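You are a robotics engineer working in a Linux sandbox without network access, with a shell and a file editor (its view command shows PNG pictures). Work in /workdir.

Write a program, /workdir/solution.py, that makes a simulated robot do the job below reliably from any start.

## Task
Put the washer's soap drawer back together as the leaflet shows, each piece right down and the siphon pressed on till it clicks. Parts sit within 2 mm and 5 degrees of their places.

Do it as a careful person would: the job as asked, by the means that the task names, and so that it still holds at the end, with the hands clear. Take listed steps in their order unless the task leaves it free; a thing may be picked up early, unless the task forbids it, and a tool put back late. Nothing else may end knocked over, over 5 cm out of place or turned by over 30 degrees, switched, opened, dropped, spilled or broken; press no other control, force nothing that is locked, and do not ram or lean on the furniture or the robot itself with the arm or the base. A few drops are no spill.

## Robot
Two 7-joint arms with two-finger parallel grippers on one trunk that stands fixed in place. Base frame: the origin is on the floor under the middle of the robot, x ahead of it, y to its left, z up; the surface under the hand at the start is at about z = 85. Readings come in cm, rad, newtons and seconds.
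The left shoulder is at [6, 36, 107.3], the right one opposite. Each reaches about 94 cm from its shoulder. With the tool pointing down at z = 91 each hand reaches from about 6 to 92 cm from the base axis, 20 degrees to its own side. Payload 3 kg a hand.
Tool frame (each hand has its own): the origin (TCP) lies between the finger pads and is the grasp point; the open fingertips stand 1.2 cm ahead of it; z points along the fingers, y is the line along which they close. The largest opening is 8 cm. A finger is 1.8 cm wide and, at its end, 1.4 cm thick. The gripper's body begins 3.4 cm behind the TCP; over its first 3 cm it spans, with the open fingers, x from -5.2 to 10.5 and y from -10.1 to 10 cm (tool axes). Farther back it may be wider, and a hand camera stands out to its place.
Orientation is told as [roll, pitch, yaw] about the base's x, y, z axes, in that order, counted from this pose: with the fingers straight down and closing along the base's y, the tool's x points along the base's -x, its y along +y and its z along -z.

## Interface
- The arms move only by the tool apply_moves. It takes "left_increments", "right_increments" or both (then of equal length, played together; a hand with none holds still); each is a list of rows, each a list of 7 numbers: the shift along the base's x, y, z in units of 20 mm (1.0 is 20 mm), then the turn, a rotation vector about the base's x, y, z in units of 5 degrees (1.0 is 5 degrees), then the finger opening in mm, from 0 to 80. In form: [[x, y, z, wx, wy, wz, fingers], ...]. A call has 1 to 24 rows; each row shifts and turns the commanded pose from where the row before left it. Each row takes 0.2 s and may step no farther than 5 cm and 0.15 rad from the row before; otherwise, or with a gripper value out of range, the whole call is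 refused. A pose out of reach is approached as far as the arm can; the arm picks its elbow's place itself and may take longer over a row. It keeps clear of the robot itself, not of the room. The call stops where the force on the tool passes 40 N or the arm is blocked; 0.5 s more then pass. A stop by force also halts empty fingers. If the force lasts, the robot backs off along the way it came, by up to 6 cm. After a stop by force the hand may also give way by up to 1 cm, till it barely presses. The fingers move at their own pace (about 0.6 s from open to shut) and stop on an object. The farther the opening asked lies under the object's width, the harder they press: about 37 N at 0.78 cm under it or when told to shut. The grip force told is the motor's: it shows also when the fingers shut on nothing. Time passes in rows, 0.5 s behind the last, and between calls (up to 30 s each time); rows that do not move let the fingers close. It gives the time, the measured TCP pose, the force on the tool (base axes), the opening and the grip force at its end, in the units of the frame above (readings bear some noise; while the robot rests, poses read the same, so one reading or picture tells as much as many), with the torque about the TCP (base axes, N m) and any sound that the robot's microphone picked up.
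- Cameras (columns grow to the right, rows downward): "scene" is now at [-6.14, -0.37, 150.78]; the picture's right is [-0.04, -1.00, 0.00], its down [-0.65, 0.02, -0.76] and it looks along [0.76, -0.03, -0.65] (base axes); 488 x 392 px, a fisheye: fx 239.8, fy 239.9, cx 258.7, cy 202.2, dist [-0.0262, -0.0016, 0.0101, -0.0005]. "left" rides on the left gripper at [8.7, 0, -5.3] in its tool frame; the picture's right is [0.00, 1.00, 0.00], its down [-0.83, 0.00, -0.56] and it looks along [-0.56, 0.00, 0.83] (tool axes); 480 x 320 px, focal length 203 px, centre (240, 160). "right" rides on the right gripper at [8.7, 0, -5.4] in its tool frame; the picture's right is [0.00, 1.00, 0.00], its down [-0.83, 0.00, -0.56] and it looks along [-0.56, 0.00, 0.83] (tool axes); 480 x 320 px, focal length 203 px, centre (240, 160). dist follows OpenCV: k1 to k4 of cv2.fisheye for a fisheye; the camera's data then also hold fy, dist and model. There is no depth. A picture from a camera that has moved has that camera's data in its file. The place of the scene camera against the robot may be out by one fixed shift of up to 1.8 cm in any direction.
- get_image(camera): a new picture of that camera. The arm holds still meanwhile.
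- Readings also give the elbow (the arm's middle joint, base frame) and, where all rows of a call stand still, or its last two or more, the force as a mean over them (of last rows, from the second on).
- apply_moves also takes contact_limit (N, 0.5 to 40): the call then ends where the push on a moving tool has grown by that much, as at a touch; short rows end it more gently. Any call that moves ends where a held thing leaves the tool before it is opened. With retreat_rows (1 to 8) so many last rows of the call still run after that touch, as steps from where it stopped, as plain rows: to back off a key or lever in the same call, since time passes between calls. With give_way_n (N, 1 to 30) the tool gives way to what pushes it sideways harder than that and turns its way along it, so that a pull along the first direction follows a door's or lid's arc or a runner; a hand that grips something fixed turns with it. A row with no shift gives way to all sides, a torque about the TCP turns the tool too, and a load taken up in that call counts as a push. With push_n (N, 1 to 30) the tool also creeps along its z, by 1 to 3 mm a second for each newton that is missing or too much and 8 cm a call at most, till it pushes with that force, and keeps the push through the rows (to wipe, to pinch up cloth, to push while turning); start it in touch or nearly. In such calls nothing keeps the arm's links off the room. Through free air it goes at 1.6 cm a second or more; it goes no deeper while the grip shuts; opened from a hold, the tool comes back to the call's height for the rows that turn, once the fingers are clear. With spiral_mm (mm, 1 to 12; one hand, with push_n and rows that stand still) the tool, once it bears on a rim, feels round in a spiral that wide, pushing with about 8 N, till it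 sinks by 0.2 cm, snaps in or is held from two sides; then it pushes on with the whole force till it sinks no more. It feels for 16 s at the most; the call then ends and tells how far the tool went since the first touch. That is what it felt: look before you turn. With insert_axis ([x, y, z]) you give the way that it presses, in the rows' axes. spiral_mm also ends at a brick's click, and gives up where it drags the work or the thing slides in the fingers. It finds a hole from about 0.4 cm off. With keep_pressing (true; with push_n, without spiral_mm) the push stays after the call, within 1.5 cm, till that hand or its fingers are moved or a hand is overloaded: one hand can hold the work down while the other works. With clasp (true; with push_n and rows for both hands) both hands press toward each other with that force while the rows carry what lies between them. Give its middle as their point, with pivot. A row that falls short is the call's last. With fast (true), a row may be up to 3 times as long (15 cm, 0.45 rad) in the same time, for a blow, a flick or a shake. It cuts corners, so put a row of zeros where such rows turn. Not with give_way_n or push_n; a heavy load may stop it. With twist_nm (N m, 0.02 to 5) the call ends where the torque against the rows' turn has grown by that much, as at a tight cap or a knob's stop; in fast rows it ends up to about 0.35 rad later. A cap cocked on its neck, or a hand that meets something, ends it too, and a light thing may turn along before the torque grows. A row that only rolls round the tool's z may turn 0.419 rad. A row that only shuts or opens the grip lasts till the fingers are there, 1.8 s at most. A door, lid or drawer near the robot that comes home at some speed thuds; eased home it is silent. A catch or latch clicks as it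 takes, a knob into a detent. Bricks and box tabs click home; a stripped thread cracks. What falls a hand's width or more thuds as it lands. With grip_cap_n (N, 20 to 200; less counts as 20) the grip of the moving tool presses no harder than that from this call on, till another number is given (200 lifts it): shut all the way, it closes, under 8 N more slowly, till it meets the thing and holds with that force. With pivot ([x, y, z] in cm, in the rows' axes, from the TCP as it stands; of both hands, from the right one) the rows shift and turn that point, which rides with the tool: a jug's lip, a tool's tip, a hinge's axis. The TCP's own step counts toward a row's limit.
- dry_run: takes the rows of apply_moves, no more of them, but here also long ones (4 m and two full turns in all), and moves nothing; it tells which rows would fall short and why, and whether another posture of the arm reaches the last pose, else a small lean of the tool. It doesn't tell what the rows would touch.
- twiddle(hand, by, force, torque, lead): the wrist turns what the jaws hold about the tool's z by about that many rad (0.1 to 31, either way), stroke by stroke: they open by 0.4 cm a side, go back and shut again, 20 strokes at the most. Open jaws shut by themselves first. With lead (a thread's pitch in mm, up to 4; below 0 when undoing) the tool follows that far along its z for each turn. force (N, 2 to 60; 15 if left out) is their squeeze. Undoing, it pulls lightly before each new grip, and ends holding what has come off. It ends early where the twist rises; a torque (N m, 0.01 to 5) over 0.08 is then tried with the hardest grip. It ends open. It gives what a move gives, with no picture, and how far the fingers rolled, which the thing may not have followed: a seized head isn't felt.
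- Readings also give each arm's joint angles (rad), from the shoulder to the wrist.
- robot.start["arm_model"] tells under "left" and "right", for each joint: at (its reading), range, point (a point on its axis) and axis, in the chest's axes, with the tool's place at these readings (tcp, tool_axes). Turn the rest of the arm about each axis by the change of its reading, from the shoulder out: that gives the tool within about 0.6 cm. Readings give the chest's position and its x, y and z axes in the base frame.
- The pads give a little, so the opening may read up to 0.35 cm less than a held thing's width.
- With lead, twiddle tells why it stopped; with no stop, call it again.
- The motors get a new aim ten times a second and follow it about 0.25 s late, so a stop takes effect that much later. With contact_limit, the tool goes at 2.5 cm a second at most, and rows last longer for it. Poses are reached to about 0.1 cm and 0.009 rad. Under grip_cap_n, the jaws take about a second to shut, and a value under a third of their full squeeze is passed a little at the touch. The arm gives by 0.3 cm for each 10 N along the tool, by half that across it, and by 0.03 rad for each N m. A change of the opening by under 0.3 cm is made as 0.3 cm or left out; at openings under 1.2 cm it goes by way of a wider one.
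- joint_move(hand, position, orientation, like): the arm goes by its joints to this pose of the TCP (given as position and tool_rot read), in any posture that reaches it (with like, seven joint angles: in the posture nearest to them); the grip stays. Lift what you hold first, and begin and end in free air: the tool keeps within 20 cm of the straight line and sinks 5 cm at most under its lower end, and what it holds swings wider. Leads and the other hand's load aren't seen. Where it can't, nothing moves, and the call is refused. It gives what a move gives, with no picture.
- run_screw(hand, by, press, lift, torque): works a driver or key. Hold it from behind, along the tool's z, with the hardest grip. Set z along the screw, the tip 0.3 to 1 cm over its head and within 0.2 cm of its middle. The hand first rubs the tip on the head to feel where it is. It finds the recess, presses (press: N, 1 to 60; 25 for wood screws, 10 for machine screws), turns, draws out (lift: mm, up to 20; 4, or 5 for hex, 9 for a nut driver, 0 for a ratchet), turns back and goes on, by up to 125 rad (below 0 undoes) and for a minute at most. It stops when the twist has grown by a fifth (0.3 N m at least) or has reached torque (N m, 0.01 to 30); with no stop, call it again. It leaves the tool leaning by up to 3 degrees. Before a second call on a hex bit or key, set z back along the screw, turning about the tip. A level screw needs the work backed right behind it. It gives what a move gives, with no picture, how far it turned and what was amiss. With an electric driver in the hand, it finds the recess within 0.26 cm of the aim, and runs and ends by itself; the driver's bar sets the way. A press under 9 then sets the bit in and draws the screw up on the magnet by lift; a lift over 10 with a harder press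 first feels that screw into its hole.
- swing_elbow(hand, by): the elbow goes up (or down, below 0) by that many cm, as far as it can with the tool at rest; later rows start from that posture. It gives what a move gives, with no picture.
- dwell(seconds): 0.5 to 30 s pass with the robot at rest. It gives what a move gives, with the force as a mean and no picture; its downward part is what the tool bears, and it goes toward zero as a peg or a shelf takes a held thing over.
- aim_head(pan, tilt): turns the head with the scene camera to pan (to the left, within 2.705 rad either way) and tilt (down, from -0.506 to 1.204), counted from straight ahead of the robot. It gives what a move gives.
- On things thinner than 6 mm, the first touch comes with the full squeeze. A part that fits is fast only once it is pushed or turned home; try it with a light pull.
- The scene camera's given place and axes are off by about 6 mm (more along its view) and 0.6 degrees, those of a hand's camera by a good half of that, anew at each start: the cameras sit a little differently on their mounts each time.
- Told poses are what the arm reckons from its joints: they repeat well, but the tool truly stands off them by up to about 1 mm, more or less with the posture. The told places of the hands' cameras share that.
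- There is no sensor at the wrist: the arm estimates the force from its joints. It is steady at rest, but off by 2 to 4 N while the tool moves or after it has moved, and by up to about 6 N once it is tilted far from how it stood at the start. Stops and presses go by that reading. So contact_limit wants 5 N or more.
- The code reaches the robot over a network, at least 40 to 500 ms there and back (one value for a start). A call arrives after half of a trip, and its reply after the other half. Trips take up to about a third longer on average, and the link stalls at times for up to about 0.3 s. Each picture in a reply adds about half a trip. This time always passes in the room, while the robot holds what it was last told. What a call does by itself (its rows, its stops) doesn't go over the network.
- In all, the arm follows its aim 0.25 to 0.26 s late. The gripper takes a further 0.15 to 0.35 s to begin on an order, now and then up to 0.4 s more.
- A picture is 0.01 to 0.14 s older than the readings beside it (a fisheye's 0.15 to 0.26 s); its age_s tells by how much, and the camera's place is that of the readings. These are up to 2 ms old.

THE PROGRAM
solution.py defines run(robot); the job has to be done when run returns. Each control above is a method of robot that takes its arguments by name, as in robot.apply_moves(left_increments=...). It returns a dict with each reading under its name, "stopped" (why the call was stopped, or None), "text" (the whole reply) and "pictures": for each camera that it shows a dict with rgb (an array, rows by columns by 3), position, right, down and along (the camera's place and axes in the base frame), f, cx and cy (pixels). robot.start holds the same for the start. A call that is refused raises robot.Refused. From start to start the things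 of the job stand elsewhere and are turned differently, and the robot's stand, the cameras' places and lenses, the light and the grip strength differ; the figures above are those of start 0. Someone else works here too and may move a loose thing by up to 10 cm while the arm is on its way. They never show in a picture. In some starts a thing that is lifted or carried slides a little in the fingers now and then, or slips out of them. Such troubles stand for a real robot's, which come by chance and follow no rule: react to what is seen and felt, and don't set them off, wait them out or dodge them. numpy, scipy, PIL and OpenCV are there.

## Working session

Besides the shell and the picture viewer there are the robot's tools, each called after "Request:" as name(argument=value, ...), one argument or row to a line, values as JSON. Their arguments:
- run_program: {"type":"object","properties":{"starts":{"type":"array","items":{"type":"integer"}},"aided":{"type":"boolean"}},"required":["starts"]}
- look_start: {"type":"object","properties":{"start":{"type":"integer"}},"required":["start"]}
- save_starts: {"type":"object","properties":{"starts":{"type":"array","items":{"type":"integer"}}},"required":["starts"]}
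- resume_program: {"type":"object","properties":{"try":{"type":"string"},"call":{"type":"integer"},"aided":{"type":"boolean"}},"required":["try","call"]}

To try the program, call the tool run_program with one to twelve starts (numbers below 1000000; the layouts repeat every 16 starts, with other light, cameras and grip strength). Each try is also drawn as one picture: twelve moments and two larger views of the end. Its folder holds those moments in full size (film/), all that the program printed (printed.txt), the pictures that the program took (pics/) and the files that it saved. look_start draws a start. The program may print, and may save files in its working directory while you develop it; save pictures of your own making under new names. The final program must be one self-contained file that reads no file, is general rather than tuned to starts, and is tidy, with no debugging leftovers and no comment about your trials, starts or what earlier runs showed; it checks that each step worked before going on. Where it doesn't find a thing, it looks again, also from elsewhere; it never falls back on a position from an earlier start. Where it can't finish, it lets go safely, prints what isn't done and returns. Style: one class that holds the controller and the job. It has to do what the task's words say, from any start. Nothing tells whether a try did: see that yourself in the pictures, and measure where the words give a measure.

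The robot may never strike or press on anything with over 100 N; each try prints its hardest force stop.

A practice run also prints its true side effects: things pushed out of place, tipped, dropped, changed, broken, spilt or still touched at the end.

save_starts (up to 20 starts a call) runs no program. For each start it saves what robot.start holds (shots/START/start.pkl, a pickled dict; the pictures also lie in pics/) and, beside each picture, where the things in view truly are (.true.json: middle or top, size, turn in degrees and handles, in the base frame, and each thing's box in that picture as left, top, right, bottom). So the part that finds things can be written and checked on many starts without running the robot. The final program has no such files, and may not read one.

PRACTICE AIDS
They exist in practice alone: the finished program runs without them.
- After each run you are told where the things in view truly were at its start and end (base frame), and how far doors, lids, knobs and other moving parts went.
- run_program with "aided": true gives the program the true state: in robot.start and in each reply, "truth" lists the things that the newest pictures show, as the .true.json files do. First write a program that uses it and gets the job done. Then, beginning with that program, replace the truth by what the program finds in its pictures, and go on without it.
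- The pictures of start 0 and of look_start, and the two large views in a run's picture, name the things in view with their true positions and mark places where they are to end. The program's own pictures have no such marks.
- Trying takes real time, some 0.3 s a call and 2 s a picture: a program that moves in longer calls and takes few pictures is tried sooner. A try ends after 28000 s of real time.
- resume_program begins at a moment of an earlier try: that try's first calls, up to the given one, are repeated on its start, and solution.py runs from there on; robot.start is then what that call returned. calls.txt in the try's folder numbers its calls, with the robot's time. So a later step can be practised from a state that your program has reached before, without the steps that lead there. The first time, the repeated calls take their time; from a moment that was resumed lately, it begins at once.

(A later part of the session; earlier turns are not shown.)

```bash
cd /workdir && sed -n 1,360p src/d_job.py
```

```text
    # ------------------------------------------------------------------------ finding things

    def middle(self, name):
        return carry(self.places[name], MODELS[name].middle)

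    def note(self, name, pose):
        """Keeps a thing's pose. What sits in the drawer goes with it."""
        if name == "shell" and self.done:
            moved = pose @ inverse(self.places[name])
            self.places.update({piece: moved @ self.places[piece] for piece in self.done})
        if name == "siphon" and abs(pose[2, 2]) < 0.9:
            pose = pose @ turn(z=heading(-pose[2, :2]))
        self.places[name] = pose

    def find_mat(self, view):
        """Finds the kit board's mat roughly, in one picture; returns whether it is there."""
        rough = self.candidates("mat", [view], (65, 0), (42, 60), [TABLE_HEIGHT + BOARD_HEIGHT], range(-24, 25, 4), 2)
        pose, agreement = self.best_fit("mat", rough, [view], (2, 2, 0.01, 1e-4, 1e-4, 0.1))
        if agreement > GLIMPSED:
            self.places["mat"] = pose
        return agreement > GLIMPSED

    def find_board(self):
        """Draws the hands back, and finds the kit board with the scene camera and then with a hand's."""
        for hand, side in SIDES.items():
            x, y, z = self.aim[hand][:3, 3]
            self.move(hand, shift(min(x, 44), y, max(z, 110)) @ DOWN)
            self.move(hand, shift(40, 38 * side, max(z, 110)) @ DOWN)
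        for pan, tilt in ((0, 0.72), (0.3, 0.6), (-0.3, 0.6), (0, 0.95)):
            self.robot.aim_head(pan=pan, tilt=tilt)
            self.state = self.robot.dwell(seconds=0.5)
            for hand, side in reversed(SIDES.items()) if self.find_mat(self.take_view("scene")) else ():
                for view in self.look_round(hand, carry(self.places["mat"], (-1, 13 * side, 2)), 1, (32, 36), room=7):
                    self.balance_colours([view])
                    if self.find_mat(view):
                        return
        raise RuntimeError("the kit board is not in sight")

    def find_shell(self, views):
        """Finds the drawer's shell anywhere on or by the kit board."""
        mat = self.places["mat"]
        yaws = heading(mat[:3, 0]) + np.arange(-40, 41, 5)
        rough = self.candidates("shell", views, mat[:2, 3], (24, 30), [mat[2, 3]], yaws, 3) if views else []
        pose, agreement = self.best_fit("shell", rough, views, (1.5, 1.5, 0.5, 0.003, 0.003, 0.1))
        if agreement < 0.15:
            raise RuntimeError("the drawer's shell is not in sight")
        self.note("shell", pose)

    def follow_shell(self, views, guesses=()):
        """Fits the shell anew, since it slides easily, together with other things; returns their poses."""
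        flat = levelled(self.places["shell"], self.places["mat"][2, 3])
        shell, *poses = self.refine([self.guess("shell", flat, (0.3, 0.3, 0.07, 0.002, 0.002, 0.03)), *guesses],
                                    views, (7, 4, 3, 2), view_play=0.08)
        if self.agreement("shell", shell, views) < FOUND:
            self.follow_board(views[-1].camera)
            raise RuntimeError("the drawer's shell was not where it had been")
        self.note("shell", shell)
        return poses

    def follow_board(self, hand):
        """Finds the shell anew, and the kit board, which may have been dragged along with it."""
        views = self.look_round(hand, self.middle("shell"), 4, (28, 34))
        mat, before = self.places["mat"], self.places["shell"]
        self.find_shell(views)
        dragged = levelled(self.places["shell"] @ inverse(before) @ mat, mat[2, 3])
        pose, agreement = self.best_fit("mat", [mat, dragged], views, (0.5, 0.5, 0.01, 1e-4, 1e-4, 0.02))
        if agreement > FOUND and self.mismatch("mat", pose, mat) > AMISS:
            self.places["mat"] = pose

    def spot(self, name, views, middle, extent, likely=()):
        """The best pose for a piece round a point, or among likely poses, and its agreement."""
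        floors, own_middle = self.places["mat"][2, 3] - np.array([0, BOARD_HEIGHT]), MODELS[name].middle
        play = 0.7, 0.7, 0.4, 0.1, 0.1, 0.15
        rough = self.candidates(name, views, middle[:2], extent, floors, range(0, 360, 15), 2)
        rough += [half_turned(pose, own_middle) for pose in rough]
        pose, agreement = self.best_fit(name, [*likely, *rough], views, play, outline_wanted=60)
        if agreement < GLIMPSED:
            return pose, agreement
        near = [pose @ shift(*way * 0.7 * axis) for way, axis in product((1, -1), (X, Y, Z))]
        return self.best_fit(name, [pose, *near, *self.flipped(name, pose)], views, play, outline_wanted=60)

    def survey(self, distances):
        """Finds all things, and learns how the cameras sit on the hands."""
        self.places, self.site, views = {}, None, []
        self.find_board()
        for hand, side in SIDES.items():
            seen = self.look_round(hand, carry(self.places["mat"], (-1, 13 * side, 2)), 3, distances + 6, room=3.5)
            seen += self.look_round(hand, carry(self.places["mat"], (0, 0, 3)), 3, distances, room=3.5)
            if len(seen) < 3:
                raise RuntimeError(f"the {hand} hand has no place to look from")
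            self.balance_colours(seen)
            views += seen
        self.places["mat"], = self.refine([self.guess("mat", self.places["mat"], (1, 1, 0.5, 0.001, 0.001, 0.02))],
                                          views, (10, 6))
        self.find_shell(views)
        self.calibrate(views)
        if min(self.agreement(name, pose, views) for name, pose in self.places.items()) < GLIMPSED:
            raise RuntimeError("the pictures do not agree with one another")
        for name in ("front", "mat", "gate", "divider", "cover", "siphon"):
            mat = self.places["mat"]
            if name == "mat":  # once more, since the front may have passed for one of its ends
                pose, agreement = self.best_fit(name, [mat @ shift(y=y) for y in range(-8, 9)], views,
                                                (0.1, 0.5, 0.01, 1e-4, 1e-4, 0.003), reaches=(6, 3))
            elif hasattr(MODELS[name], "holder"):
                pose, agreement = self.best_fit(name, [mat @ MODELS[name].holder], views,
                                                (0.3, 0.1, 0.05, 0.02, 0.005, 0.02), reaches=(4, 3, 2))
            else:
                pose, agreement = self.spot(name, views, mat[:3, 3], (26, 44))
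            if agreement > FOUND:
                self.note(name, pose)
        self.calibrate(views)
        self.site, self.stand = self.places["mat"], self.places["shell"]

    def calibrate(self, views):
        """Fits all things and the cameras' mounts together."""
        guesses = [self.guess(name, levelled(pose, pose[2, 3]), (0.5, 0.5, 0.5, 0.001, 0.001, 0.03))
                   if name in ("mat", "shell") else self.guess(name, pose, (0.3, 0.3, 0.2, 0.05, 0.05, 0.05))
                   for name, pose in self.places.items()]
        for guess, pose in zip(guesses, self.refine(guesses, views, (7, 5, 3, 2), view_play=0.05, calibrate=True)):
            self.note(guess.name, pose)

    def search(self, name):
        """Looks for a piece where it was last, and then all over the workplace. The longer it
        takes, the poorer a likeness will do."""
        mat, thing = self.places["mat"], MODELS[name]
        areas = [carry(mat, (x, y, 1)) for x, y in ((0, -22), (0, 22), (0, 0), (-20, -15), (-20, 15), (-5, -40))]
        if name in self.last_seen:
            last = np.r_[min(self.last_seen[name][0], mat[0, 3] + 8), self.last_seen[name][1], mat[2, 3] + 1]
            areas = [last] + sorted(areas, key=lambda area: np.linalg.norm(area - last))
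        likely = [self.seat(name)] + ([mat @ thing.holder] if hasattr(thing, "holder") else [])
        best = None, 0.0
        for looks, (distances, area) in enumerate(product(((26, 32), (19, 23)), areas)):
            hand = "left" if area[1] > mat[1, 3] else "right"
            views = self.look_round(hand, area, 4, distances)
            if self.missed("shell", views):
                self.follow_board(hand)
            if len(views) > 1:
                found = self.spot(name, views, area, (20, 20), likely + self.tumbled(name, views, area))
                best = max(best, found, key=lambda entry: entry[1])
            if best[1] > max(SURE - 0.04 * looks, FOUND):
                return self.note(name, best[0])
        raise LookupError(f"the {name} is not to be found")

    def missed(self, name, views):
        """Whether the views should show a thing well, and do not."""
        pose = self.places[name]
        return (sum(len(self.outline(view, name, pose)[0]) for view in views) > 25
                and self.best_fit(name, [pose], views, (0.15, 0.15, 0.1, 0.01, 0.01, 0.02))[1] < GLIMPSED)

    # ------------------------------------------------------------------------ planning

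    def seat(self, name):
        return self.places["shell"] @ MODELS[name].seat

    def stance(self, hand, name, pose, grasp, obstacles, plays=(0.8, 0.45)):
        """What it costs to have the hand on a piece that rests at pose, and the opening to use.

        plays: the room to leave between each finger and the piece, in the order of choice."""
        best, tool = (np.inf, None), pose @ grasp.pose
        reserve = 0.3 * self.reserve if self.load(hand) else self.reserve
        if tool[2, 2] > -0.6 or self.strain(hand, tool, reserve) == np.inf:
            return best
        hover = backed_off(tool, HOVER)
        load = name and Record(name=name, grasp=grasp)
        above = [hover, self.lifted(hover, grasp.width), self.lifted(tool, grasp.width, load)]
        strain = max(self.strain(hand, other, reserve) for other in [tool] + above)
        if strain == np.inf:
            return best
        strain += 2 * ramp(SIDES[hand] * (self.places["mat"] - tool)[1, 3], 5, 25)
        overhead = joined([hand_boxes(other, max(grasp.width + 1.6, LOOKING_GAP)) for other in above]
                          + [self.forearm(hand, other) for other in (tool, above[-1])])
        room_overhead = clearance(overhead, obstacles) - 0.6
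        for price, play in enumerate(plays):
            opening = float(np.clip(grasp.width + 2 * play, NEARLY_SHUT, WIDE_OPEN))
            if clearance(hand_boxes(tool, opening), self.ground()) > (-0.3 if grasp.on_ground else 0.02):
                hands = joined(hand_boxes(backed_off(tool, back), opening) for back in (0, 1.5, 3.5))
                room = min(clearance(hands, obstacles), room_overhead)
                if room > 0.15 * reserve:
                    best = min(best, (strain + price + 2 * ramp(room, 1.0, 0.1), opening))
            if best[0] < strain + 1:
                break
        return best

    def seating(self, hand, name, grasp, without=()):
        """The cheapest way to bring a piece home with this grasp: the cost, the arrival and the opening."""
        best = np.inf, None, None
        if grasp.final:
            obstacles, seat = self.obstacles([name, *without]), self.seat(name)
            for arrival in sorted(MODELS[name].arrivals, key=lambda a: self.strain(hand, seat @ a @ grasp.pose))[:6]:
                cost, opening = self.stance(hand, name, seat @ arrival, grasp, obstacles, plays=(0.6, 0.25))
                cost += 250 * (1 - arrival[2, 2])
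                if cost < best[0]:
                    best = cost, arrival, opening
        return best

    def meeting(self, name, grasps):
        """Where the hands best hold a piece together with these grasps: the cost and its pose."""
        left, right = grasps["left"].pose, grasps["right"].pose
        across = left[:3, 2] - right[:3, 2]
        apart = clearance(*(gripping(grasp.pose, grasp.width) for grasp in grasps.values()))
        if np.linalg.norm(across) < 0.5 or apart < 0.4:
            return np.inf, None
        down = left[:3, 2] + right[:3, 2]
        down = unit(down) if np.linalg.norm(down) > 0.1 else left[:3, 0]
        own = axes(-unit(across), unit(np.cross(across, np.cross(-down, across))), (left + right)[:3, 3] / 2)
        x, y, z = self.places["mat"][:3, 3]
        spot = (max(x - 20, 50), np.clip(0, y - 10, y + 10)) if x > 63 else (54, y - 22)
        best, others = (np.inf, None), joined([self.obstacles([name]), self.ground()])
        for rise, yaw, roll in product((4, 7, 11, 17), (0, -25, 25), (0, -40, 40, -90, 90, 180)):
            pose = shift(*spot, z + rise) @ turn(z=yaw) @ turn(y=roll) @ inverse(own)
            cost = abs(yaw) / 50 + (rise - 4) / 4 + sum(self.strain(hand, pose @ grasps[hand].pose) for hand in SIDES)
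            if cost < best[0] and all(clearance(self.body(pose @ grasp.pose, WIDE_OPEN, Record(name=name, grasp=grasp)),
                                                others) > 2 for grasp in grasps.values()):
                best = cost, pose
        return best

    def endings(self, name, without=()):
        """For each hand, the grasps that bring a piece home, each with its cost, cheapest first."""
        endings = {hand: [(grasp.cost + self.seating(hand, name, grasp, without)[0], grasp)
                          for grasp in MODELS[name].grasps] for hand in SIDES}
        return {hand: sorted((entry for entry in entries if entry[0] < np.inf), key=lambda entry: entry[0])
                for hand, entries in endings.items()}

    def handing(self, hand, name, grasp, endings):
        """The cheapest way home by way of the other hand: the cost, its grasp and where they meet."""
        best = np.inf, None, None
        for ending, second in endings[OTHER[hand]]:
            ending += HANDOVER_COST + FAILURE_COST * self.failed[OTHER[hand], id(second)]
            if ending < best[0]:
                cost, pose = self.meeting(name, {hand: grasp, OTHER[hand]: second})
                if ending + cost < best[0]:
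                    best = ending + cost, second, pose
        return best

    def takings(self, name, pose, without=()):
        """The ways to take a piece up from a pose, cheapest first."""
        obstacles, ways = self.obstacles([name, *without]), []
        for hand, grasp in product(SIDES, MODELS[name].grasps):
            cost, opening = self.stance(hand, name, pose, grasp, obstacles)
            tool, hold = pose @ grasp.pose, grasp.becomes or grasp
            shut, swung = placed(tool, fingers(hold.width)), placed(tool @ inverse(hold.pose), MODELS[name].boxes)
            if (cost < np.inf and clearance(shut, obstacles) > 0
                    and (hold is grasp or clearance(swung, obstacles) > -0.2)):
                cost += grasp.cost + FAILURE_COST * (self.failed[hand, id(grasp)] + self.failed[hand] / 2)
                ways.append(Record(cost=cost, name=name, hand=hand, grasp=grasp, opening=opening))
        return sorted(ways, key=lambda way: way.cost)

    def route(self, name, pose, endings, without=()):
        """The way to take a piece up from which it is best brought home, or None."""
        best = np.inf, None
        for way in self.takings(name, pose, without):
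            if way.cost < best[0]:
                hold = way.grasp.becomes or way.grasp
                onward = min([cost - hold.cost for cost, grasp in endings[way.hand] if grasp is hold], default=np.inf)
                if min(onward, best[0] - way.cost) > HANDOVER_COST + 2:
                    onward = min(onward, self.handing(way.hand, name, hold, endings)[0])
                if way.cost + onward < best[0]:
                    best = way.cost + onward, way
        return best[1]

    @staticmethod
    def touch(points, slide, pressed, yaw, lean, roll, opening, aside, place):
        """A pose that sets a fingertip to a piece's points to slide it: behind it, at a place between its
        foot and its top, or else pressed on it, at a place along it. bite: how well it catches."""
        ahead, across, middle = unit(slide), unit(np.cross(Z, slide)), points.mean(0)
        foot, top = points[:, 2].min(), points[:, 2].max()
        tool = turn(z=yaw) @ turn(x=roll) @ turn(y=lean) @ DOWN
        tip = carry(tool @ shift(y=opening / 2), FINGERTIP)
        spot = middle + 0.3 * aside * np.ptp(points @ across) * across
        lane = points[np.argsort(abs((points - spot) @ across))[:len(points) // 4]]
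        rear, length = ((lane - spot) @ ahead).min(), np.ptp(lane @ ahead)
        if pressed:
            level, bite = top, 0.2
            spot = spot + (rear + (0.25 + 0.5 * place) * length) * ahead
        else:
            level = foot + (0.05 if place < 0.25 else 1.6 * place)
            bite = lane[:, 2].max() - level - tip[(tip @ ahead).argmax(), 2] + tip[:, 2].min()
            spot = spot + (rear - np.ptp(tip @ ahead) / 2 - 0.5) * ahead
        return Record(pose=shift(*(spot - tip.mean(0))[:2], level - tip[:, 2].min()) @ tool, width=float(opening),
                      on_ground=level < foot + 0.1, pressed=pressed, rise=top - level + 0.5, bite=bite,
                      cost=4 * pressed + abs(aside) + ramp(bite, 0.8, 0.15) + abs(lean) / 45)

    def pushing(self, name, slide, cost):
        """The best touch to slide a piece by so much, with its hand, or None. The hand comes down
        where the slide ends, and reaches back over the piece."""
        pose, obstacles, ground = self.places[name], self.obstacles([name]), self.ground()
        own = placed(pose, MODELS[name].boxes)
        points = carry(shift(z=-np.clip(clearance(own, ground), -0.4, 0.4)) @ pose, MODELS[name].points)
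        rolls = name == "siphon" and np.linalg.norm(np.cross(slide, pose[:3, 2])) < 3.1

        def way(numbers, pressed):
            touch = self.touch(points, slide, pressed, *numbers)
            start = hand_boxes(touch.pose, touch.width)
            swept = joined(placed(shift(*share * slide + rise * Z), start)
                           for share, rise in product((0, 0.33, 0.67, 1), (0, touch.rise)))
            room = clearance(swept, obstacles)
            lacks = [0.3 - room, -clearance(swept, ground), 0.17 - touch.bite,
                     0 if pressed else 0.3 - clearance(start, own)]
            if max(lacks) > 0:
                return Record(cost=UNFIT + 10 + np.maximum(lacks, 0).sum())
            strain, hand = min((self.stance(hand, None, shift(*slide), touch, obstacles, plays=(0,))[0]
                                + self.strain(hand, shift(z=touch.rise) @ touch.pose), hand) for hand in SIDES)
            return Record(cost=min(cost + strain + touch.cost + 2 * ramp(room, 1.5, 0.3), UNFIT + 20),
                          name=name, hand=hand, touch=touch, slide=slide)

        bounds = (-200, 200), (-45, 45), (-15, 0), (NEARLY_SHUT, WIDE_OPEN), (-1, 1), (0, 1)
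        for pressed in (False, True) if rolls or np.ptp(points[:, 2]) < 0.6 else (False,):
            found = differential_evolution(lambda numbers: way(numbers, pressed).cost, bounds, seed=0, tol=0,
                                           strategy="randtobest1bin", popsize=12, maxiter=25, polish=False)
            if found.fun < UNFIT:
                return way(found.x, pressed)
        return None

    def sliding(self, name):
        """A way to slide a piece to where it can be taken, or else has more room; or None. It may
        brush along things, which turn it into line."""
        pose, boxes, obstacles, slides = self.places[name], MODELS[name].boxes, self.obstacles([name]), []
        barriers = joined([obstacles, placed(shift(z=-0.5), self.ground())])
        start = clearance(placed(pose, boxes), obstacles)
        for angle, length in product(range(0, 360, 30), (3, 5.5)):
            slide, across = carry(turn(z=angle), [length * X, Y])
            for yaw, aside in product(sorted(range(-48, 49, 12), key=abs), (0, -0.5, 0.5)):
                lined_up = shift(*aside * across) @ turn_about(self.middle(name), z=yaw) @ pose
                on_the_way = [placed(shift(*step) @ lined_up, boxes) for step in (*spread(0 * slide, slide)[0], slide)]
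                if clearance(joined(on_the_way), barriers) > min(start - 0.1, 0.1):
                    gain = min(clearance(on_the_way[-1], obstacles), 8) - start - 0.2 * slide[0]
                    gain += 8 * bool(self.takings(name, shift(*slide) @ lined_up))
                    cost = abs(yaw) / 12 + abs(aside) + FAILURE_COST * self.failed[(name, *slide)] - gain
                    slides += [(slide, cost)] * int(gain > 0)
                    break
        ways = (self.pushing(name, *entry) for entry in sorted(slides, key=lambda entry: entry[1]))
        return min(islice(filter(None, ways), 3), key=lambda way: way.cost, default=None)

    def resting_places(self, hand, name, grasp):
        """Where the held piece can be laid on the free table, each with the opening to let it go."""
        thing, mat, pose = MODELS[name], self.places["mat"], DOWN @ inverse(grasp.pose)
        rest = max((rest for rest, _ in thing.rests), key=lambda rest: rest[2, :3] @ pose[2, :3])
        settled = twist([0, 0, 0, *Rotation.align_vectors([Z], [pose[:3, :3] @ rest[2, :3]])[0].as_rotvec()]) @ pose
        obstacles, places = self.obstacles([name]), []
        for lying, y, yaw in product((settled, pose), (22, 8, -8), sorted(range(-180, 180, 30), key=abs)):
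            foot = [*carry(lying, thing.middle)[:2], carry(lying, thing.corners)[:, 2].min()]
            place = mat @ shift(-20, y * SIDES[hand], -BOARD_HEIGHT) @ turn(z=yaw) @ shift(*np.negative(foot)) @ lying
            if clearance(placed(place, thing.boxes), obstacles) > 4 and (lying is settled or not places):
                cost, opening = self.stance(hand, name, shift(z=0.3) @ place, grasp, obstacles)
                if cost < np.inf:
                    places.append((place, opening))
        return places

    # ------------------------------------------------------------------------ handling

    def shut_on(self, hand, name, grasp):
        """Shuts the fingers; returns the hold if their gap shows that they have the piece as intended.

        The jaws centre the piece, but leave it as it lay between them."""
        off = inverse(self.places[name] @ grasp.pose) @ self.tool(hand)
        room_to_swing, grasp = shift(z=0.4 * bool(grasp.becomes)), grasp.becomes or grasp
        made = grasp.pose @ twist((off[0, 3], 0, off[2, 3], 0, rotation_vector(off)[1], 0))
        self.set_fingers(hand, 0.0)
        self.play(hand, [room_to_swing @ self.aim[hand]] * 3)
```

```bash
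cd /workdir && sed -n 360,703p src/d_job.py
```

```text
        self.play(hand, [room_to_swing @ self.aim[hand]] * 3)
        if not -min(0.45, 0.6 * grasp.width) < self.gap(hand) - grasp.width < min(0.3, 0.4 * grasp.width):
            return None
        return Record(name=name, hand=hand, grasp=Record(**{**vars(grasp), "pose": made}), mishaps=0)

    def check_scene(self, name, view):
        """Finds a piece exactly, from over it, and makes sure that nothing near it has been moved."""
        pose, agreement = self.best_fit(name, [self.places[name]], [view], (0.2, 0.2, 0.04, 0.01, 0.01, 0.03),
                                        reaches=(6, 4, 3, 2))
        moved = [other for other in ORDER if other not in (name, *self.done) and self.doubted.count(other) < 2
                 and np.linalg.norm(self.middle(other) - self.middle(name)) < 22 and self.missed(other, [view])]
        self.doubted += moved
        if agreement < FOUND:
            moved.append(name)
        for piece in moved:
            self.lose(piece)
        if moved:
            raise RuntimeError(f"not where it was: {', '.join(moved)}")
        self.places[name] = pose

    def pick(self, way):
        """Takes a piece up, after a last look from over it."""
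        name, hand, grasp = way.name, way.hand, way.grasp
        self.failed.update([hand, (hand, id(grasp))])
        self.park(OTHER[hand])
        self.set_fingers(hand, max(way.opening, LOOKING_GAP))
        self.go(hand, backed_off(self.places[name] @ grasp.pose, HOVER))
        self.check_scene(name, self.take_view(hand))
        goal = self.places[name] @ grasp.pose
        self.set_fingers(hand, way.opening)
        self.move(hand, backed_off(goal, HOVER - 1))
        if not self.feel(hand, backed_off(goal, 1.5), step=0.5):
            self.feel(hand, backed_off(goal, -0.3 * grasp.on_ground), step=0.3)
        if np.linalg.norm((self.tool(hand) - goal)[:3, 3]) < 0.5:
            if grasp.on_ground:  # fingertips that bear on the table would jam
                self.move(hand, shift(z=0.03) @ self.tool(hand))
            self.held = self.shut_on(hand, name, grasp)
        if not self.held:
            self.set_fingers(hand, way.opening)
            self.move(hand, backed_off(self.aim[hand], HOVER))
            self.lose(name)
            self.misses.append(name)
            raise RuntimeError(f"the fingers missed the {name}")
        self.failed.subtract([hand, (hand, id(grasp))])
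        self.misses.clear()
        self.move(hand, shift(z=2.0) @ self.aim[hand], step=1.0)

    def slide(self, way):
        """Pushes or drags a piece a short way over the table. Where it ends has to be seen anew."""
        name, hand, touch, along = way.name, way.hand, way.touch, shift(*way.slide)
        over = shift(z=touch.rise) @ touch.pose
        self.failed[(name, *way.slide)] += 1
        self.misses.clear()
        self.park(OTHER[hand])
        self.set_fingers(hand, touch.width)
        self.go(hand, along @ shift(z=HOVER) @ touch.pose)
        if not any(self.feel(hand, pose, step=0.5) for pose in (along @ over, over)):
            met = self.feel(hand, shift(z=-0.3 * (touch.on_ground or touch.pressed)) @ touch.pose, step=0.25, limit=6)
            if touch.on_ground:
                self.move(hand, shift(z=0.05) @ self.tool(hand) if met else touch.pose)
            if (self.tool(hand) - touch.pose)[2, 3] < 0.4:
                guard = {"push_n": 7} if touch.pressed else {"contact_limit": 7}
                self.play(hand, self.between(hand, self.aim[hand], along @ self.aim[hand], 0.4), **guard)
        self.places[name], self.reserve = along @ self.places[name], 1.0
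        self.lose(name)
        self.move(hand, shift(*-0.2 * unit(way.slide)[:2], touch.rise) @ self.aim[hand], step=1.0)
        self.move(hand, along @ over, step=1.5)
        self.follow_board(hand)

    def draw_back(self):
        """Drags the shell back by a wall, when it has been shoved to where a hand has no room over it."""
        self.failed["shell"] += 1
        ways = self.takings("shell", self.places["shell"])
        if not ways or self.failed["shell"] > 3:
            raise LookupError("there is no room for a hand over the drawer")
        hand, grip, opening = ways[0].hand, ways[0].grasp.pose, ways[0].opening
        self.failed[hand, id(ways[0].grasp)] += 1
        self.park(OTHER[hand])
        self.set_fingers(hand, opening)
        self.go(hand, backed_off(self.places["shell"] @ grip, HOVER))
        if not self.feel(hand, self.places["shell"] @ grip):
            self.set_fingers(hand, 0.0)
            self.feel(hand, shift(x=-0.6 * self.failed["shell"], z=0.1) @ self.stand @ grip, step=0.3, limit=12)
            self.set_fingers(hand, opening)
        self.move(hand, backed_off(self.aim[hand], HOVER), step=1.0)
        self.follow_board(hand)

    def let_go(self, opening):
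        """Opens the fingers round the piece and draws the hand off upward."""
        hand, self.held = self.held.hand, None
        self.set_fingers(hand, opening)
        self.move(hand, backed_off(self.aim[hand], 3.5), step=1.0)

    def lay_aside(self, endings=None):
        """Lays the held piece on the table; given its endings, so that it can be taken home from there."""
        name, hand, grasp = self.held.name, self.held.hand, self.held.grasp
        self.park(OTHER[hand])
        places = self.resting_places(hand, name, grasp)
        for place, opening in chain((entry for entry in places if endings and self.route(name, entry[0], endings)),
                                    places):
            if self.travel(hand, shift(z=2.0) @ place @ grasp.pose):
                self.feel(hand, shift(z=-1.0) @ place @ grasp.pose, step=0.25, limit=6)
                self.let_go(opening)
                self.lose(name)
                self.reserve = 1.0
                return
        raise RuntimeError(f"there is no place to lay the {name} down")

    def measure_hold(self, views, with_shell):
        """Finds how the piece sits between the fingers, and where the shell is, in the same views."""
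        name, grasp, tool = self.held.name, self.held.grasp, self.tool(self.held.hand)
        frame, rock, swing = tool, *[0.008 if grasp.width < 2 else 0.04] * 2
        if name == "front":  # its rounded rim lets it rock, but only about its length
            frame, rock, swing = axes(tool[:3, 1], unit(np.cross(self.places[name][:3, 0], tool[:3, 1])),
                                      tool[:3, 3]), 0.1, 0.003
        firm, loose = (0.15, 0.08, 0.15, rock, 0.006, swing), (0.5, 0.08, 0.5, rock, 0.12, swing)
        pose, agreement = self.best_fit(name, [tool @ inverse(grasp.pose)], views, firm, frame)
        slides = product((0, -0.6, 0.6), (0, 0.9), (0, -12, 12, -30, 30)) if agreement < SURE else [(0, 0, 0)]
        slid, better = self.best_fit(name, [tool @ shift(x, 0, z) @ turn(y=lean) @ inverse(grasp.pose)
                                            for x, z, lean in slides], views, loose, frame)
        pose, agreement, play = (slid, better, loose) if better > agreement + 0.06 else (pose, agreement, firm)
        if agreement < FOUND:
            raise RuntimeError(f"the {name} is not to be made out between the fingers")
        self.places[name] = pose
        if with_shell:
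            pose, = self.follow_shell(views, [self.guess(name, pose, play, frame)])
        self.places[name] = pose
        grasp.pose = inverse(pose) @ tool

    def watch(self, name, hand):
        """A picture of a piece at this hand, taken by the other hand from the side."""
        closing = self.tool(hand)[:3, 1]
        points = carry(self.places[name], MODELS[name].points[::5])
        self.set_fingers(OTHER[hand], WIDE_OPEN)
        view = self.look(OTHER[hand], points, (19, 23, 28, 34),
                         lambda direction, distance: 20 * (0.4 + abs(direction @ closing)) / distance, room=2.5)
        return view or self.take_view(OTHER[hand])

    def hand_over(self, second, meeting):
        """Passes the held piece to the other hand, which takes it with the second grasp."""
        name, giver = self.held.name, self.held.hand
        taker = OTHER[giver]
        opening = min(second.width + 1.8, WIDE_OPEN)
        self.failed[taker, id(second)] += 1
        self.park(taker)
        self.go(giver, meeting @ self.held.grasp.pose)
        self.set_fingers(taker, max(opening, LOOKING_GAP))
        self.go(taker, self.places[name] @ second.pose @ shift(z=-HOVER))
        self.measure_hold([self.take_view(taker), self.take_view(giver)], with_shell=False)
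        goal = self.places[name] @ second.pose
        if clearance(gripping(goal, second.width), gripping(self.tool(giver), self.held.grasp.width)) < 0.2:
            self.failed[taker, id(second)] -= 1
            raise RuntimeError(f"the {name} has slid, and the hands would meet")
        self.set_fingers(taker, opening)
        self.move(taker, goal @ shift(z=1 - HOVER))
        blocked = self.feel(taker, goal, step=0.5)
        given, self.held = self.held, None  # the shutting fingers may pluck the piece from the giver
        taken = None if blocked else self.shut_on(taker, name, second)
        leaver, width = (giver, given.grasp.width) if taken else (taker, second.width)
        self.held = taken or given
        self.set_fingers(leaver, min(width + 1.6, WIDE_OPEN))
        self.move(leaver, self.aim[leaver] @ shift(z=-HOVER), step=1.5)
        if not taken:
            raise RuntimeError(f"the {taker} hand missed the {name}")
        self.failed[taker, id(second)] -= 1
        self.park(giver)

    def press(self, hand):
        """Presses the held piece down, a little harder each time, till it clicks or bears the full push."""
        for _ in range(12):
            self.clicked |= self.state[f"{hand}_force"][2] > FULL_PUSH
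            if not self.clicked:
                self.feel(hand, shift(z=-0.2) @ self.aim[hand], step=0.1, limit=15)
        return self.clicked

    def lower(self, hand, home, slack):
        """Lowers the hand to its pose at the seat. Where the piece catches, it taps round about that
        place till the piece goes in. Returns whether it is down."""
        for nudge in NUDGES:
            goal = shift(*self.places["shell"][:3, :2] @ nudge) @ home
            self.move(hand, shift(z=(self.aim[hand] - home)[2, 3]) @ goal, step=1.0)
            met = (self.feel(hand, shift(z=0.9) @ goal, step=0.3)
                   or self.feel(hand, shift(z=-0.6) @ goal, step=0.15, limit=10))
            if (self.tool(hand) - home)[2, 3] < slack:
                return True
            if not met:  # the arm itself is at a stop
                break
            self.move(hand, shift(z=0.6) @ self.aim[hand], step=1.0)
        return False

    def insert(self, arrival, opening):
        """Lines the held piece up over its seat by both cameras, and brings it home."""
        name, hand, thing = self.held.name, self.held.hand, MODELS[self.held.name]

        def over_seat(height):
            return self.seat(name) @ shift(z=height) @ arrival @ self.held.grasp.pose

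        self.park(OTHER[hand])
        self.go(hand, over_seat(thing.entry + thing.leeway))
        for look in range(4):
            side = self.take_view(OTHER[hand]) if look else self.watch(name, hand)
            self.measure_hold([self.take_view(hand), side], with_shell=True)
            change = inverse(self.tool(hand)) @ over_seat(thing.entry + (0.8 if look else 2.0))
            self.move(hand, over_seat(thing.entry + 0.8), step=1.0)
            if np.linalg.norm(change[:3, 3]) < 0.3 and np.linalg.norm(rotation_vector(change)) < 0.04:
                break
        if name == "siphon":
            home = self.lower(hand, over_seat(0), slack=0.7) and self.press(hand) or self.clicked
        else:
            home = self.lower(hand, over_seat(0), slack=0.35)
        if not home:
            self.move(hand, over_seat(thing.entry + thing.leeway), step=1.0)
            raise RuntimeError(f"the {name} has not gone home")
        if name == "cover":  # it is drawn toward its fin and its lower edge, so that the far edges fall in
            draw = self.places["shell"][:3, :2] @ (0.2 * unit(arrival[:2, 2]) + (0, 0.15)) + 0.05 * Z
            self.move(hand, shift(*draw) @ self.aim[hand], step=0.1)
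        self.places[name] = self.seat(name)
        self.let_go(opening)

    # ------------------------------------------------------------------------ the job

    def inspect(self, name):
        """Looks the drawer over, to see that this piece and the earlier ones sit in their places."""
        hand = min(SIDES, key=lambda hand: np.linalg.norm(self.tool(hand)[:3, 3] - self.middle("shell")))
        views = (self.look_round(hand, self.middle("shell"), 3, (22, 26))
                 or self.look_round(OTHER[hand], self.middle("shell"), 3, (22, 26, 32)))
        if not views:
            raise RuntimeError("there is no place to look at the drawer from")
        self.follow_shell(views)
        self.done.append(name)
        self.places.update({piece: self.seat(piece) for piece in self.done})
        for piece in [piece for piece in self.done if piece != "siphon"]:  # that one has told by its click
            seat = self.seat(piece)
            agreement = self.best_fit(piece, [seat], views, (0.1, 0.1, 0.1, 0.01, 0.01, 0.01), reaches=(4, 3, 2))[1]
            perches = [seat @ shift(z=0.3) @ turn(x, y) for x, y in ((0, 0), (4, 0), (-4, 0), (0, 7), (0, -7))]
            if piece == name and agreement < SURE + 0.1:
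                perches += self.flipped(piece, seat)
            pose, better = self.best_fit(piece, perches, views, (0.3, 0.3, 0.3, 0.08, 0.08, 0.05), reaches=(6, 4, 3, 2))
            if better > max(agreement + 0.12, FOUND) and self.mismatch(piece, pose, seat) > AMISS:
                self.places[piece] = pose
            elif self.missed(piece, views):
                self.lose(piece)
            else:
                continue
            self.done.remove(piece)
            raise RuntimeError(f"the {piece} does not sit in its place")
        self.reserve = 1.0
        self.failed.clear()

    def carry_on(self, name):
        """Does the next step with the piece in the hand."""
        hand, grasp = self.held.hand, self.held.grasp
        if self.held.name != name or self.held.mishaps >= MISHAPS_PER_HOLD:
            return self.lay_aside()
        cost, arrival, opening = self.seating(hand, name, grasp)
        if cost < np.inf:
            return self.insert(arrival, opening)
        endings = self.endings(name)
        cost, second, meeting = self.handing(hand, name, grasp, endings)
        return self.hand_over(second, meeting) if cost < np.inf else self.lay_aside(endings)

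    def advance(self, name):
        """Does the next step on a piece's way home."""
        for hand in SIDES:
            limit = WOUND_SHOULDER[bool(self.load(hand)) and not self.held.mishaps]
            if abs(self.state[f"{hand}_joint angles"][0]) > limit and self.failed[hand, "untwist"] < 2:
                return self.untwist(hand)
        if self.held:
            return self.carry_on(name)
        for piece in ORDER:
            if piece not in self.places:
                return self.search(piece)
        if self.clicked if name == "siphon" else self.mismatch(name, self.places[name], self.seat(name)) < AMISS:
            return self.inspect(name)
        if self.misses.count(name) >= MISSES_PER_PLACE and (way := self.sliding(name)):
            return self.slide(way)
        endings = self.endings(name)
        way = self.route(name, self.places[name], endings)
        return self.pick(way) if way else self.make_room(name, endings)

    def make_room(self, name, endings):
        """Takes up or slides a piece that is in the way, or the piece itself, or at last one near it."""
        loose = [piece for piece in reversed(ORDER) if piece not in (name, *self.done)]
        if not any(self.endings(name, without=loose).values()):
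            return self.draw_back()
        blocking = [piece for piece in loose
                    if self.route(name, self.places[name], self.endings(name, [piece]), without=[piece])]
        itself, cramped = ([name], name) if any(endings.values()) else ([], "shell")
        near = [piece for piece in loose if np.linalg.norm(self.middle(piece) - self.middle(cramped)) < 16]
        for to_take, to_slide in ((blocking + itself, itself + blocking), (near, near)):
            for piece in to_take:
                if ways := self.takings(piece, self.places[piece]):
                    return self.pick(ways[0])
            for piece in to_slide:
                if way := self.sliding(piece):
                    return self.slide(way)
        self.reserve /= 3
        self.lose(name)
        raise (RuntimeError if self.reserve > 0.1 else LookupError)(f"there is no way to take the {name}")

    def attempt(self, step, *arguments):
        """Does a step; returns whether it went well, and tells the trouble if not."""
        try:
            step(*arguments)
            return True
        except (RuntimeError, self.robot.Refused) as trouble:
            print(f"Setback: {trouble}.")
            if self.held:
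                self.held.mishaps += 1
            return False

    def assemble(self):
        steps = dict.fromkeys(ORDER, 0)
        while name := next((piece for piece in ORDER if piece not in self.done), None):
            steps[name] += 1
            if steps[name] > STEPS_PER_PIECE:
                raise LookupError(f"no way was found to fit the {name}")
            self.attempt(self.advance, name)

    def set_down(self):
        """Lowers the held piece till something bears it, and lets go."""
        hand = self.held.hand
        self.feel(hand, shift(z=TABLE_HEIGHT - self.aim[hand][2, 3]) @ self.aim[hand], limit=6)
        self.let_go(min(self.held.grasp.width + 1.2, WIDE_OPEN))

    def run(self):
        """Does the job, and in any case ends with empty hands, clear of the work."""
        try:
            if not any(self.attempt(self.survey, np.array([23, 28]) + farther) for farther in (0, 4, -3)):
                raise LookupError("the drawer is not to be found")
            self.assemble()
        except LookupError as trouble:
            print(f"Giving up: {trouble}.")
        for release in (self.lay_aside, self.set_down):
            if self.held:
                self.attempt(release)
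        for hand in SIDES if self.places else ():
            self.attempt(self.park, hand)
        missing = [name for name in ORDER if name not in self.done]
        print(f"Not done: {', '.join(missing)}." if missing else "The drawer is back together.")


def run(robot):
    DrawerJob(robot).run()
```

```bash
cd /workdir && cat q6.py t_plan.py ed.py; sed -n 1,75p src/a_geo.py
```

```text
import sys
from t_plan import *
class S2(Sim):
    def insert(s,seat,op):
        h=s.held.hand; t=s.seat(s.held.name)@seat@s.held.grasp.pose
        s.story.append(f'[{s.held.name[:3]} w{s.posture(h,t)[5]-s.easy_yaw(h,t):.0f} s{np.linalg.norm(s.wrist(h,t)-s.shoulder[h]):.1f}]'); Sim.insert(s,seat,op)
    def pick(s,w):
        h=w.hand; t=s.places[w.name]@w.grasp.pose
        s.story.append(f'w{s.posture(h,t)[5]-s.easy_yaw(h,t):.0f}'); Sim.pick(s,w)
import t_plan; t_plan.Sim0=Sim
for n in map(int,sys.argv[1:]):
    W=world(n); j=S2(Bot(n%16)); j.setup(W)
    with contextlib.redirect_stdout(io.StringIO()): j.run()
    print(n,' '.join(x for x in j.story if not x.startswith('in')),len(j.done))
"""planner-only simulation on true/random layouts: python3 t_plan.py [first last] ; no robot, no vision"""
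import sys,pickle,time,numpy as np,io,contextlib
from clean import *
import clean
from layouts import layout
np.set_printoptions(precision=1,suppress=True,linewidth=200)
def settle(name,x,y,yaw,mat,rest=0):
    th=MODELS[name]; r=th.rests[rest][0]
    best=None
    G=placed(mat,GROUND)
    pts=np.vstack([th.corners,th.points])
    for tx,ty in product(range(-20,21,4) if name!='siphon' else range(-20,21,4),(0,)):
        p=shift(x,y,0)@turn(y=tx)@turn(z=yaw)@shift(*-carry(r,th.middle))@r
        q=carry(p,pts); l=carry(inverse(mat),q)
        g=np.where((abs(l[:,0])<9.5)&(abs(l[:,1])<28),0,-1.1)+mat[2,3]
        dz=(g-q[:,2]).max()
        if best is None or dz<best[0]-1e-3 or (abs(dz-best[0])<1e-3 and abs(tx)<best[2]): best=(dz,shift(z=dz)@p,abs(tx))
    return best[1]
class Bot:
    Refused=ZeroDivisionError
    def __init__(s,n): s.start=pickle.load(open(f'shots/{n}/start.pkl','rb'))
class Sim(DrawerJob):
    def setup(s,world):
        s.world=world; s.state=dict(s.state); s.story=[]; s.poses={h:DrawerJob.tool(s,h) for h in SIDES}; s.gaps={h:8. for h in SIDES}
    def tool(s,h): return s.poses[h] if hasattr(s,'poses') else DrawerJob.tool(s,h)
    def gap(s,h): return s.gaps[h]
    def survey(s,d):
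        for n,p in s.world.items(): s.note(n,p)
        for h,side in SIDES.items(): s.poses[h]=s.aim[h]=shift(40,38*side,112)@DOWN
    def play(s,h,poses,**o):
        s.poses[h]=s.aim[h]=poses[-1]; s.state['text']=''
        if s.opening[h]>0: s.gaps[h]=s.opening[h]
        s.check_hold()
        if s.held: s.world[s.held.name]=s.places[s.held.name]
    def feel(s,h,goal,step=.4,limit=8):
        if limit==10: goal=shift(z=.6)@goal
        if limit==6: goal=shift(z=1.)@goal
        s.play(h,[goal]); return False
    def press(s,h): s.clicked=True; return True
    def shut_on(s,h,n,g): s.gaps[h]=(g.becomes or g).width; return super().shut_on(h,n,g)
    def in_reach(s,h,p): return True
    def take_view(s,c): return Record(told=s.tool(c)@s.lens[c])
    def best_fit(s,n,poses,*a,**k): return poses[0],1.
    def missed(s,*a): return False
    def follow_board(s,*a): pass
    def measure_hold(s,*a,**k): pass
    def inspect(s,n): s.done.append(n); s.reserve=1.0; s.failed.clear()
    def lower(s,h,home,slack): s.move(h,home); return True
    def search(s,n): s.note(n,s.world[n])
    def pick(s,w): s.story.append(f'{w.name[:3]}-{w.hand[0]}({w.grasp.width:.1f},{w.cost:.1f})'); super().pick(w)
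    def slide(s,w):
        s.story.append(f'SLIDE-{w.name[:3]}-{w.hand[0]}({w.slide[:2]},{"top" if w.touch.pressed else "side"},{w.touch.width:.0f})'); super().slide(w); s.world[w.name]=shift(*w.slide)@s.world[w.name]
    def hand_over(s,*a): s.story.append('HO'); super().hand_over(*a)
    def lay_aside(s,*a): s.story.append('ASIDE'); super().lay_aside(*a)
    def insert(s,seat,op): s.story.append(f'in{s.seating(s.held.hand,s.held.name,s.held.grasp)[0]:.1f}'+(f't{np.degrees(np.arccos(seat[2,2])):.0f}' if seat[2,2]<.9999 else '')); super().insert(seat,op)
def world(n,rng=None):
    T=layout(n%16); b=np.array(T['shell']['centre'][:2])+[0,1.2]; mat=shift(*b,86.1)
    W={'mat':mat,'shell':mat@shift(y=-1.2),'gate':mat@MODELS['gate'].holder,'divider':mat@MODELS['divider'].holder}
    box={'front':((-11,6),(12,28)),'siphon':((-10,17),(-30,-9)),'cover':((-10,12),(-30,-15))}
    r=rng or np.random.default_rng(n)
    for k in('front','cover','siphon'):
        for _ in range(500):
            xy=T[k]['centre'][:2] if rng is None else b+[r.uniform(*q) for q in box[k]]
            yaw=T[k]['yaw']+90 if rng is None and k!='siphon' else r.uniform(0,360)
            p=settle(k,*xy,yaw,mat)
            oth=joined([placed(W[o],MODELS[o].boxes) for o in W if o!='mat']+[placed(mat,q) for q in(LEAFLET,HOLDERS,KEEP_OUT)])
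            if (rng is None and k!='siphon') or clearance(placed(p,MODELS[k].boxes),oth)>(.3 if rng is None else .8): break
        W[k]=p
    return W
def trial(n,W):
    j=Sim(Bot(n%16)); j.setup(W); t=time.time(); out=io.StringIO()
    desc=' '.join(f"{k[0]}{carry(inverse(W['mat'])@W[k],MODELS[k].middle)[:2]}{heading(W[k][:3,2 if k=='siphon' else 0]):.0f}" for k in('front','siphon','cover'))
    with contextlib.redirect_stdout(out): j.run()
    lines=list(dict.fromkeys(out.getvalue().strip().split('\n')))
    return j,desc,lines,time.time()-t
if __name__=='__main__':
    quiet=len(sys.argv)>3
    for n in (range(int(sys.argv[1]),int(sys.argv[2])) if sys.argv[1]!='-' else map(int,sys.argv[2].split(','))):
        W=world(n,np.random.default_rng(n) if n>=16 else None)
        j,desc,lines,t=trial(n,W)
        if not quiet or len(lines)>1: print(n,W['mat'][:2,3],desc if len(lines)>1 else '',f'{t:.0f}s',' '.join(x for x in j.story if not x.startswith(('in','gat','div')))[:200],'|',' '.join(lines[:-1]).replace('Setback: ','')[:60], 'OK' if len(j.done)==5 else 'FAIL',flush=True)
def sub(f,a,b,n=1):
    s=open(f).read()
    assert s.count(a)>=1,(f,a)
    assert n==0 or s.count(a)==n,(f,a,s.count(a))
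    open(f,'w').write(s.replace(a,b))
def between(f,a,b,new):
    s=open(f).read(); i=s.index(a); j=s.index(b,i)
    open(f,'w').write(s[:i]+new+s[j:])
C='src/c_move.py'; D='src/d_job.py'; B='src/b_see.py'; A='src/a_geo.py'; V='src/dev.py'
"""Puts a washer's soap drawer back together with two arms and their cameras.

Lengths are in cm and poses are 4 x 4 matrices. Every piece has a model made of convex solids,
with its origin at the middle of its foot and its axes as they lie in the finished drawer. The
models are fitted to the edges in the pictures, and they also keep the hands clear of things.
"""
from collections import Counter
from itertools import chain, islice, product
from types import SimpleNamespace as Record

import cv2
import numpy as np
from scipy.ndimage import gaussian_filter, gaussian_filter1d
from scipy.optimize import differential_evolution
from scipy.spatial import ConvexHull
from scipy.spatial.transform import Rotation


# ---------------------------------------------------------------------------- geometry

X, Y, Z = np.eye(3)


def shift(x=0.0, y=0.0, z=0.0):
    pose = np.eye(4)
    pose[:3, 3] = x, y, z
    return pose


def twist(six):
    """The pose given by a shift and a rotation vector in rad."""
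    pose = shift(*six[:3])
    pose[:3, :3] = cv2.Rodrigues(np.array(six[3:], float))[0]
    return pose


def turn(x=0.0, y=0.0, z=0.0):
    """The pose given by a rotation vector in degrees."""
    return twist(np.radians([0, 0, 0, x, y, z]))


def axes(y, z, origin=(0, 0, 0)):
    """The pose that has these y and z axes."""
    pose = shift(*origin)
    pose[:3, :3] = np.column_stack([np.cross(y, z), y, z])
    return pose


def inverse(pose):
    return np.linalg.inv(pose)


def carry(pose, points):
    return np.asarray(points, float) @ pose[:3, :3].T + pose[:3, 3]


def unit(vectors):
    return vectors / np.maximum(np.linalg.norm(vectors, axis=-1, keepdims=True), 1e-9)


def rotation_vector(pose):
    return Rotation.from_matrix(pose[:3, :3]).as_rotvec()


def heading(vector):
    return np.degrees(np.arctan2(vector[1], vector[0]))


def wrapped(degrees):
    return (degrees + 180) % 360 - 180


def turn_about(point, x=0.0, y=0.0, z=0.0):
    return shift(*point) @ turn(x, y, z) @ shift(*np.negative(point))
```

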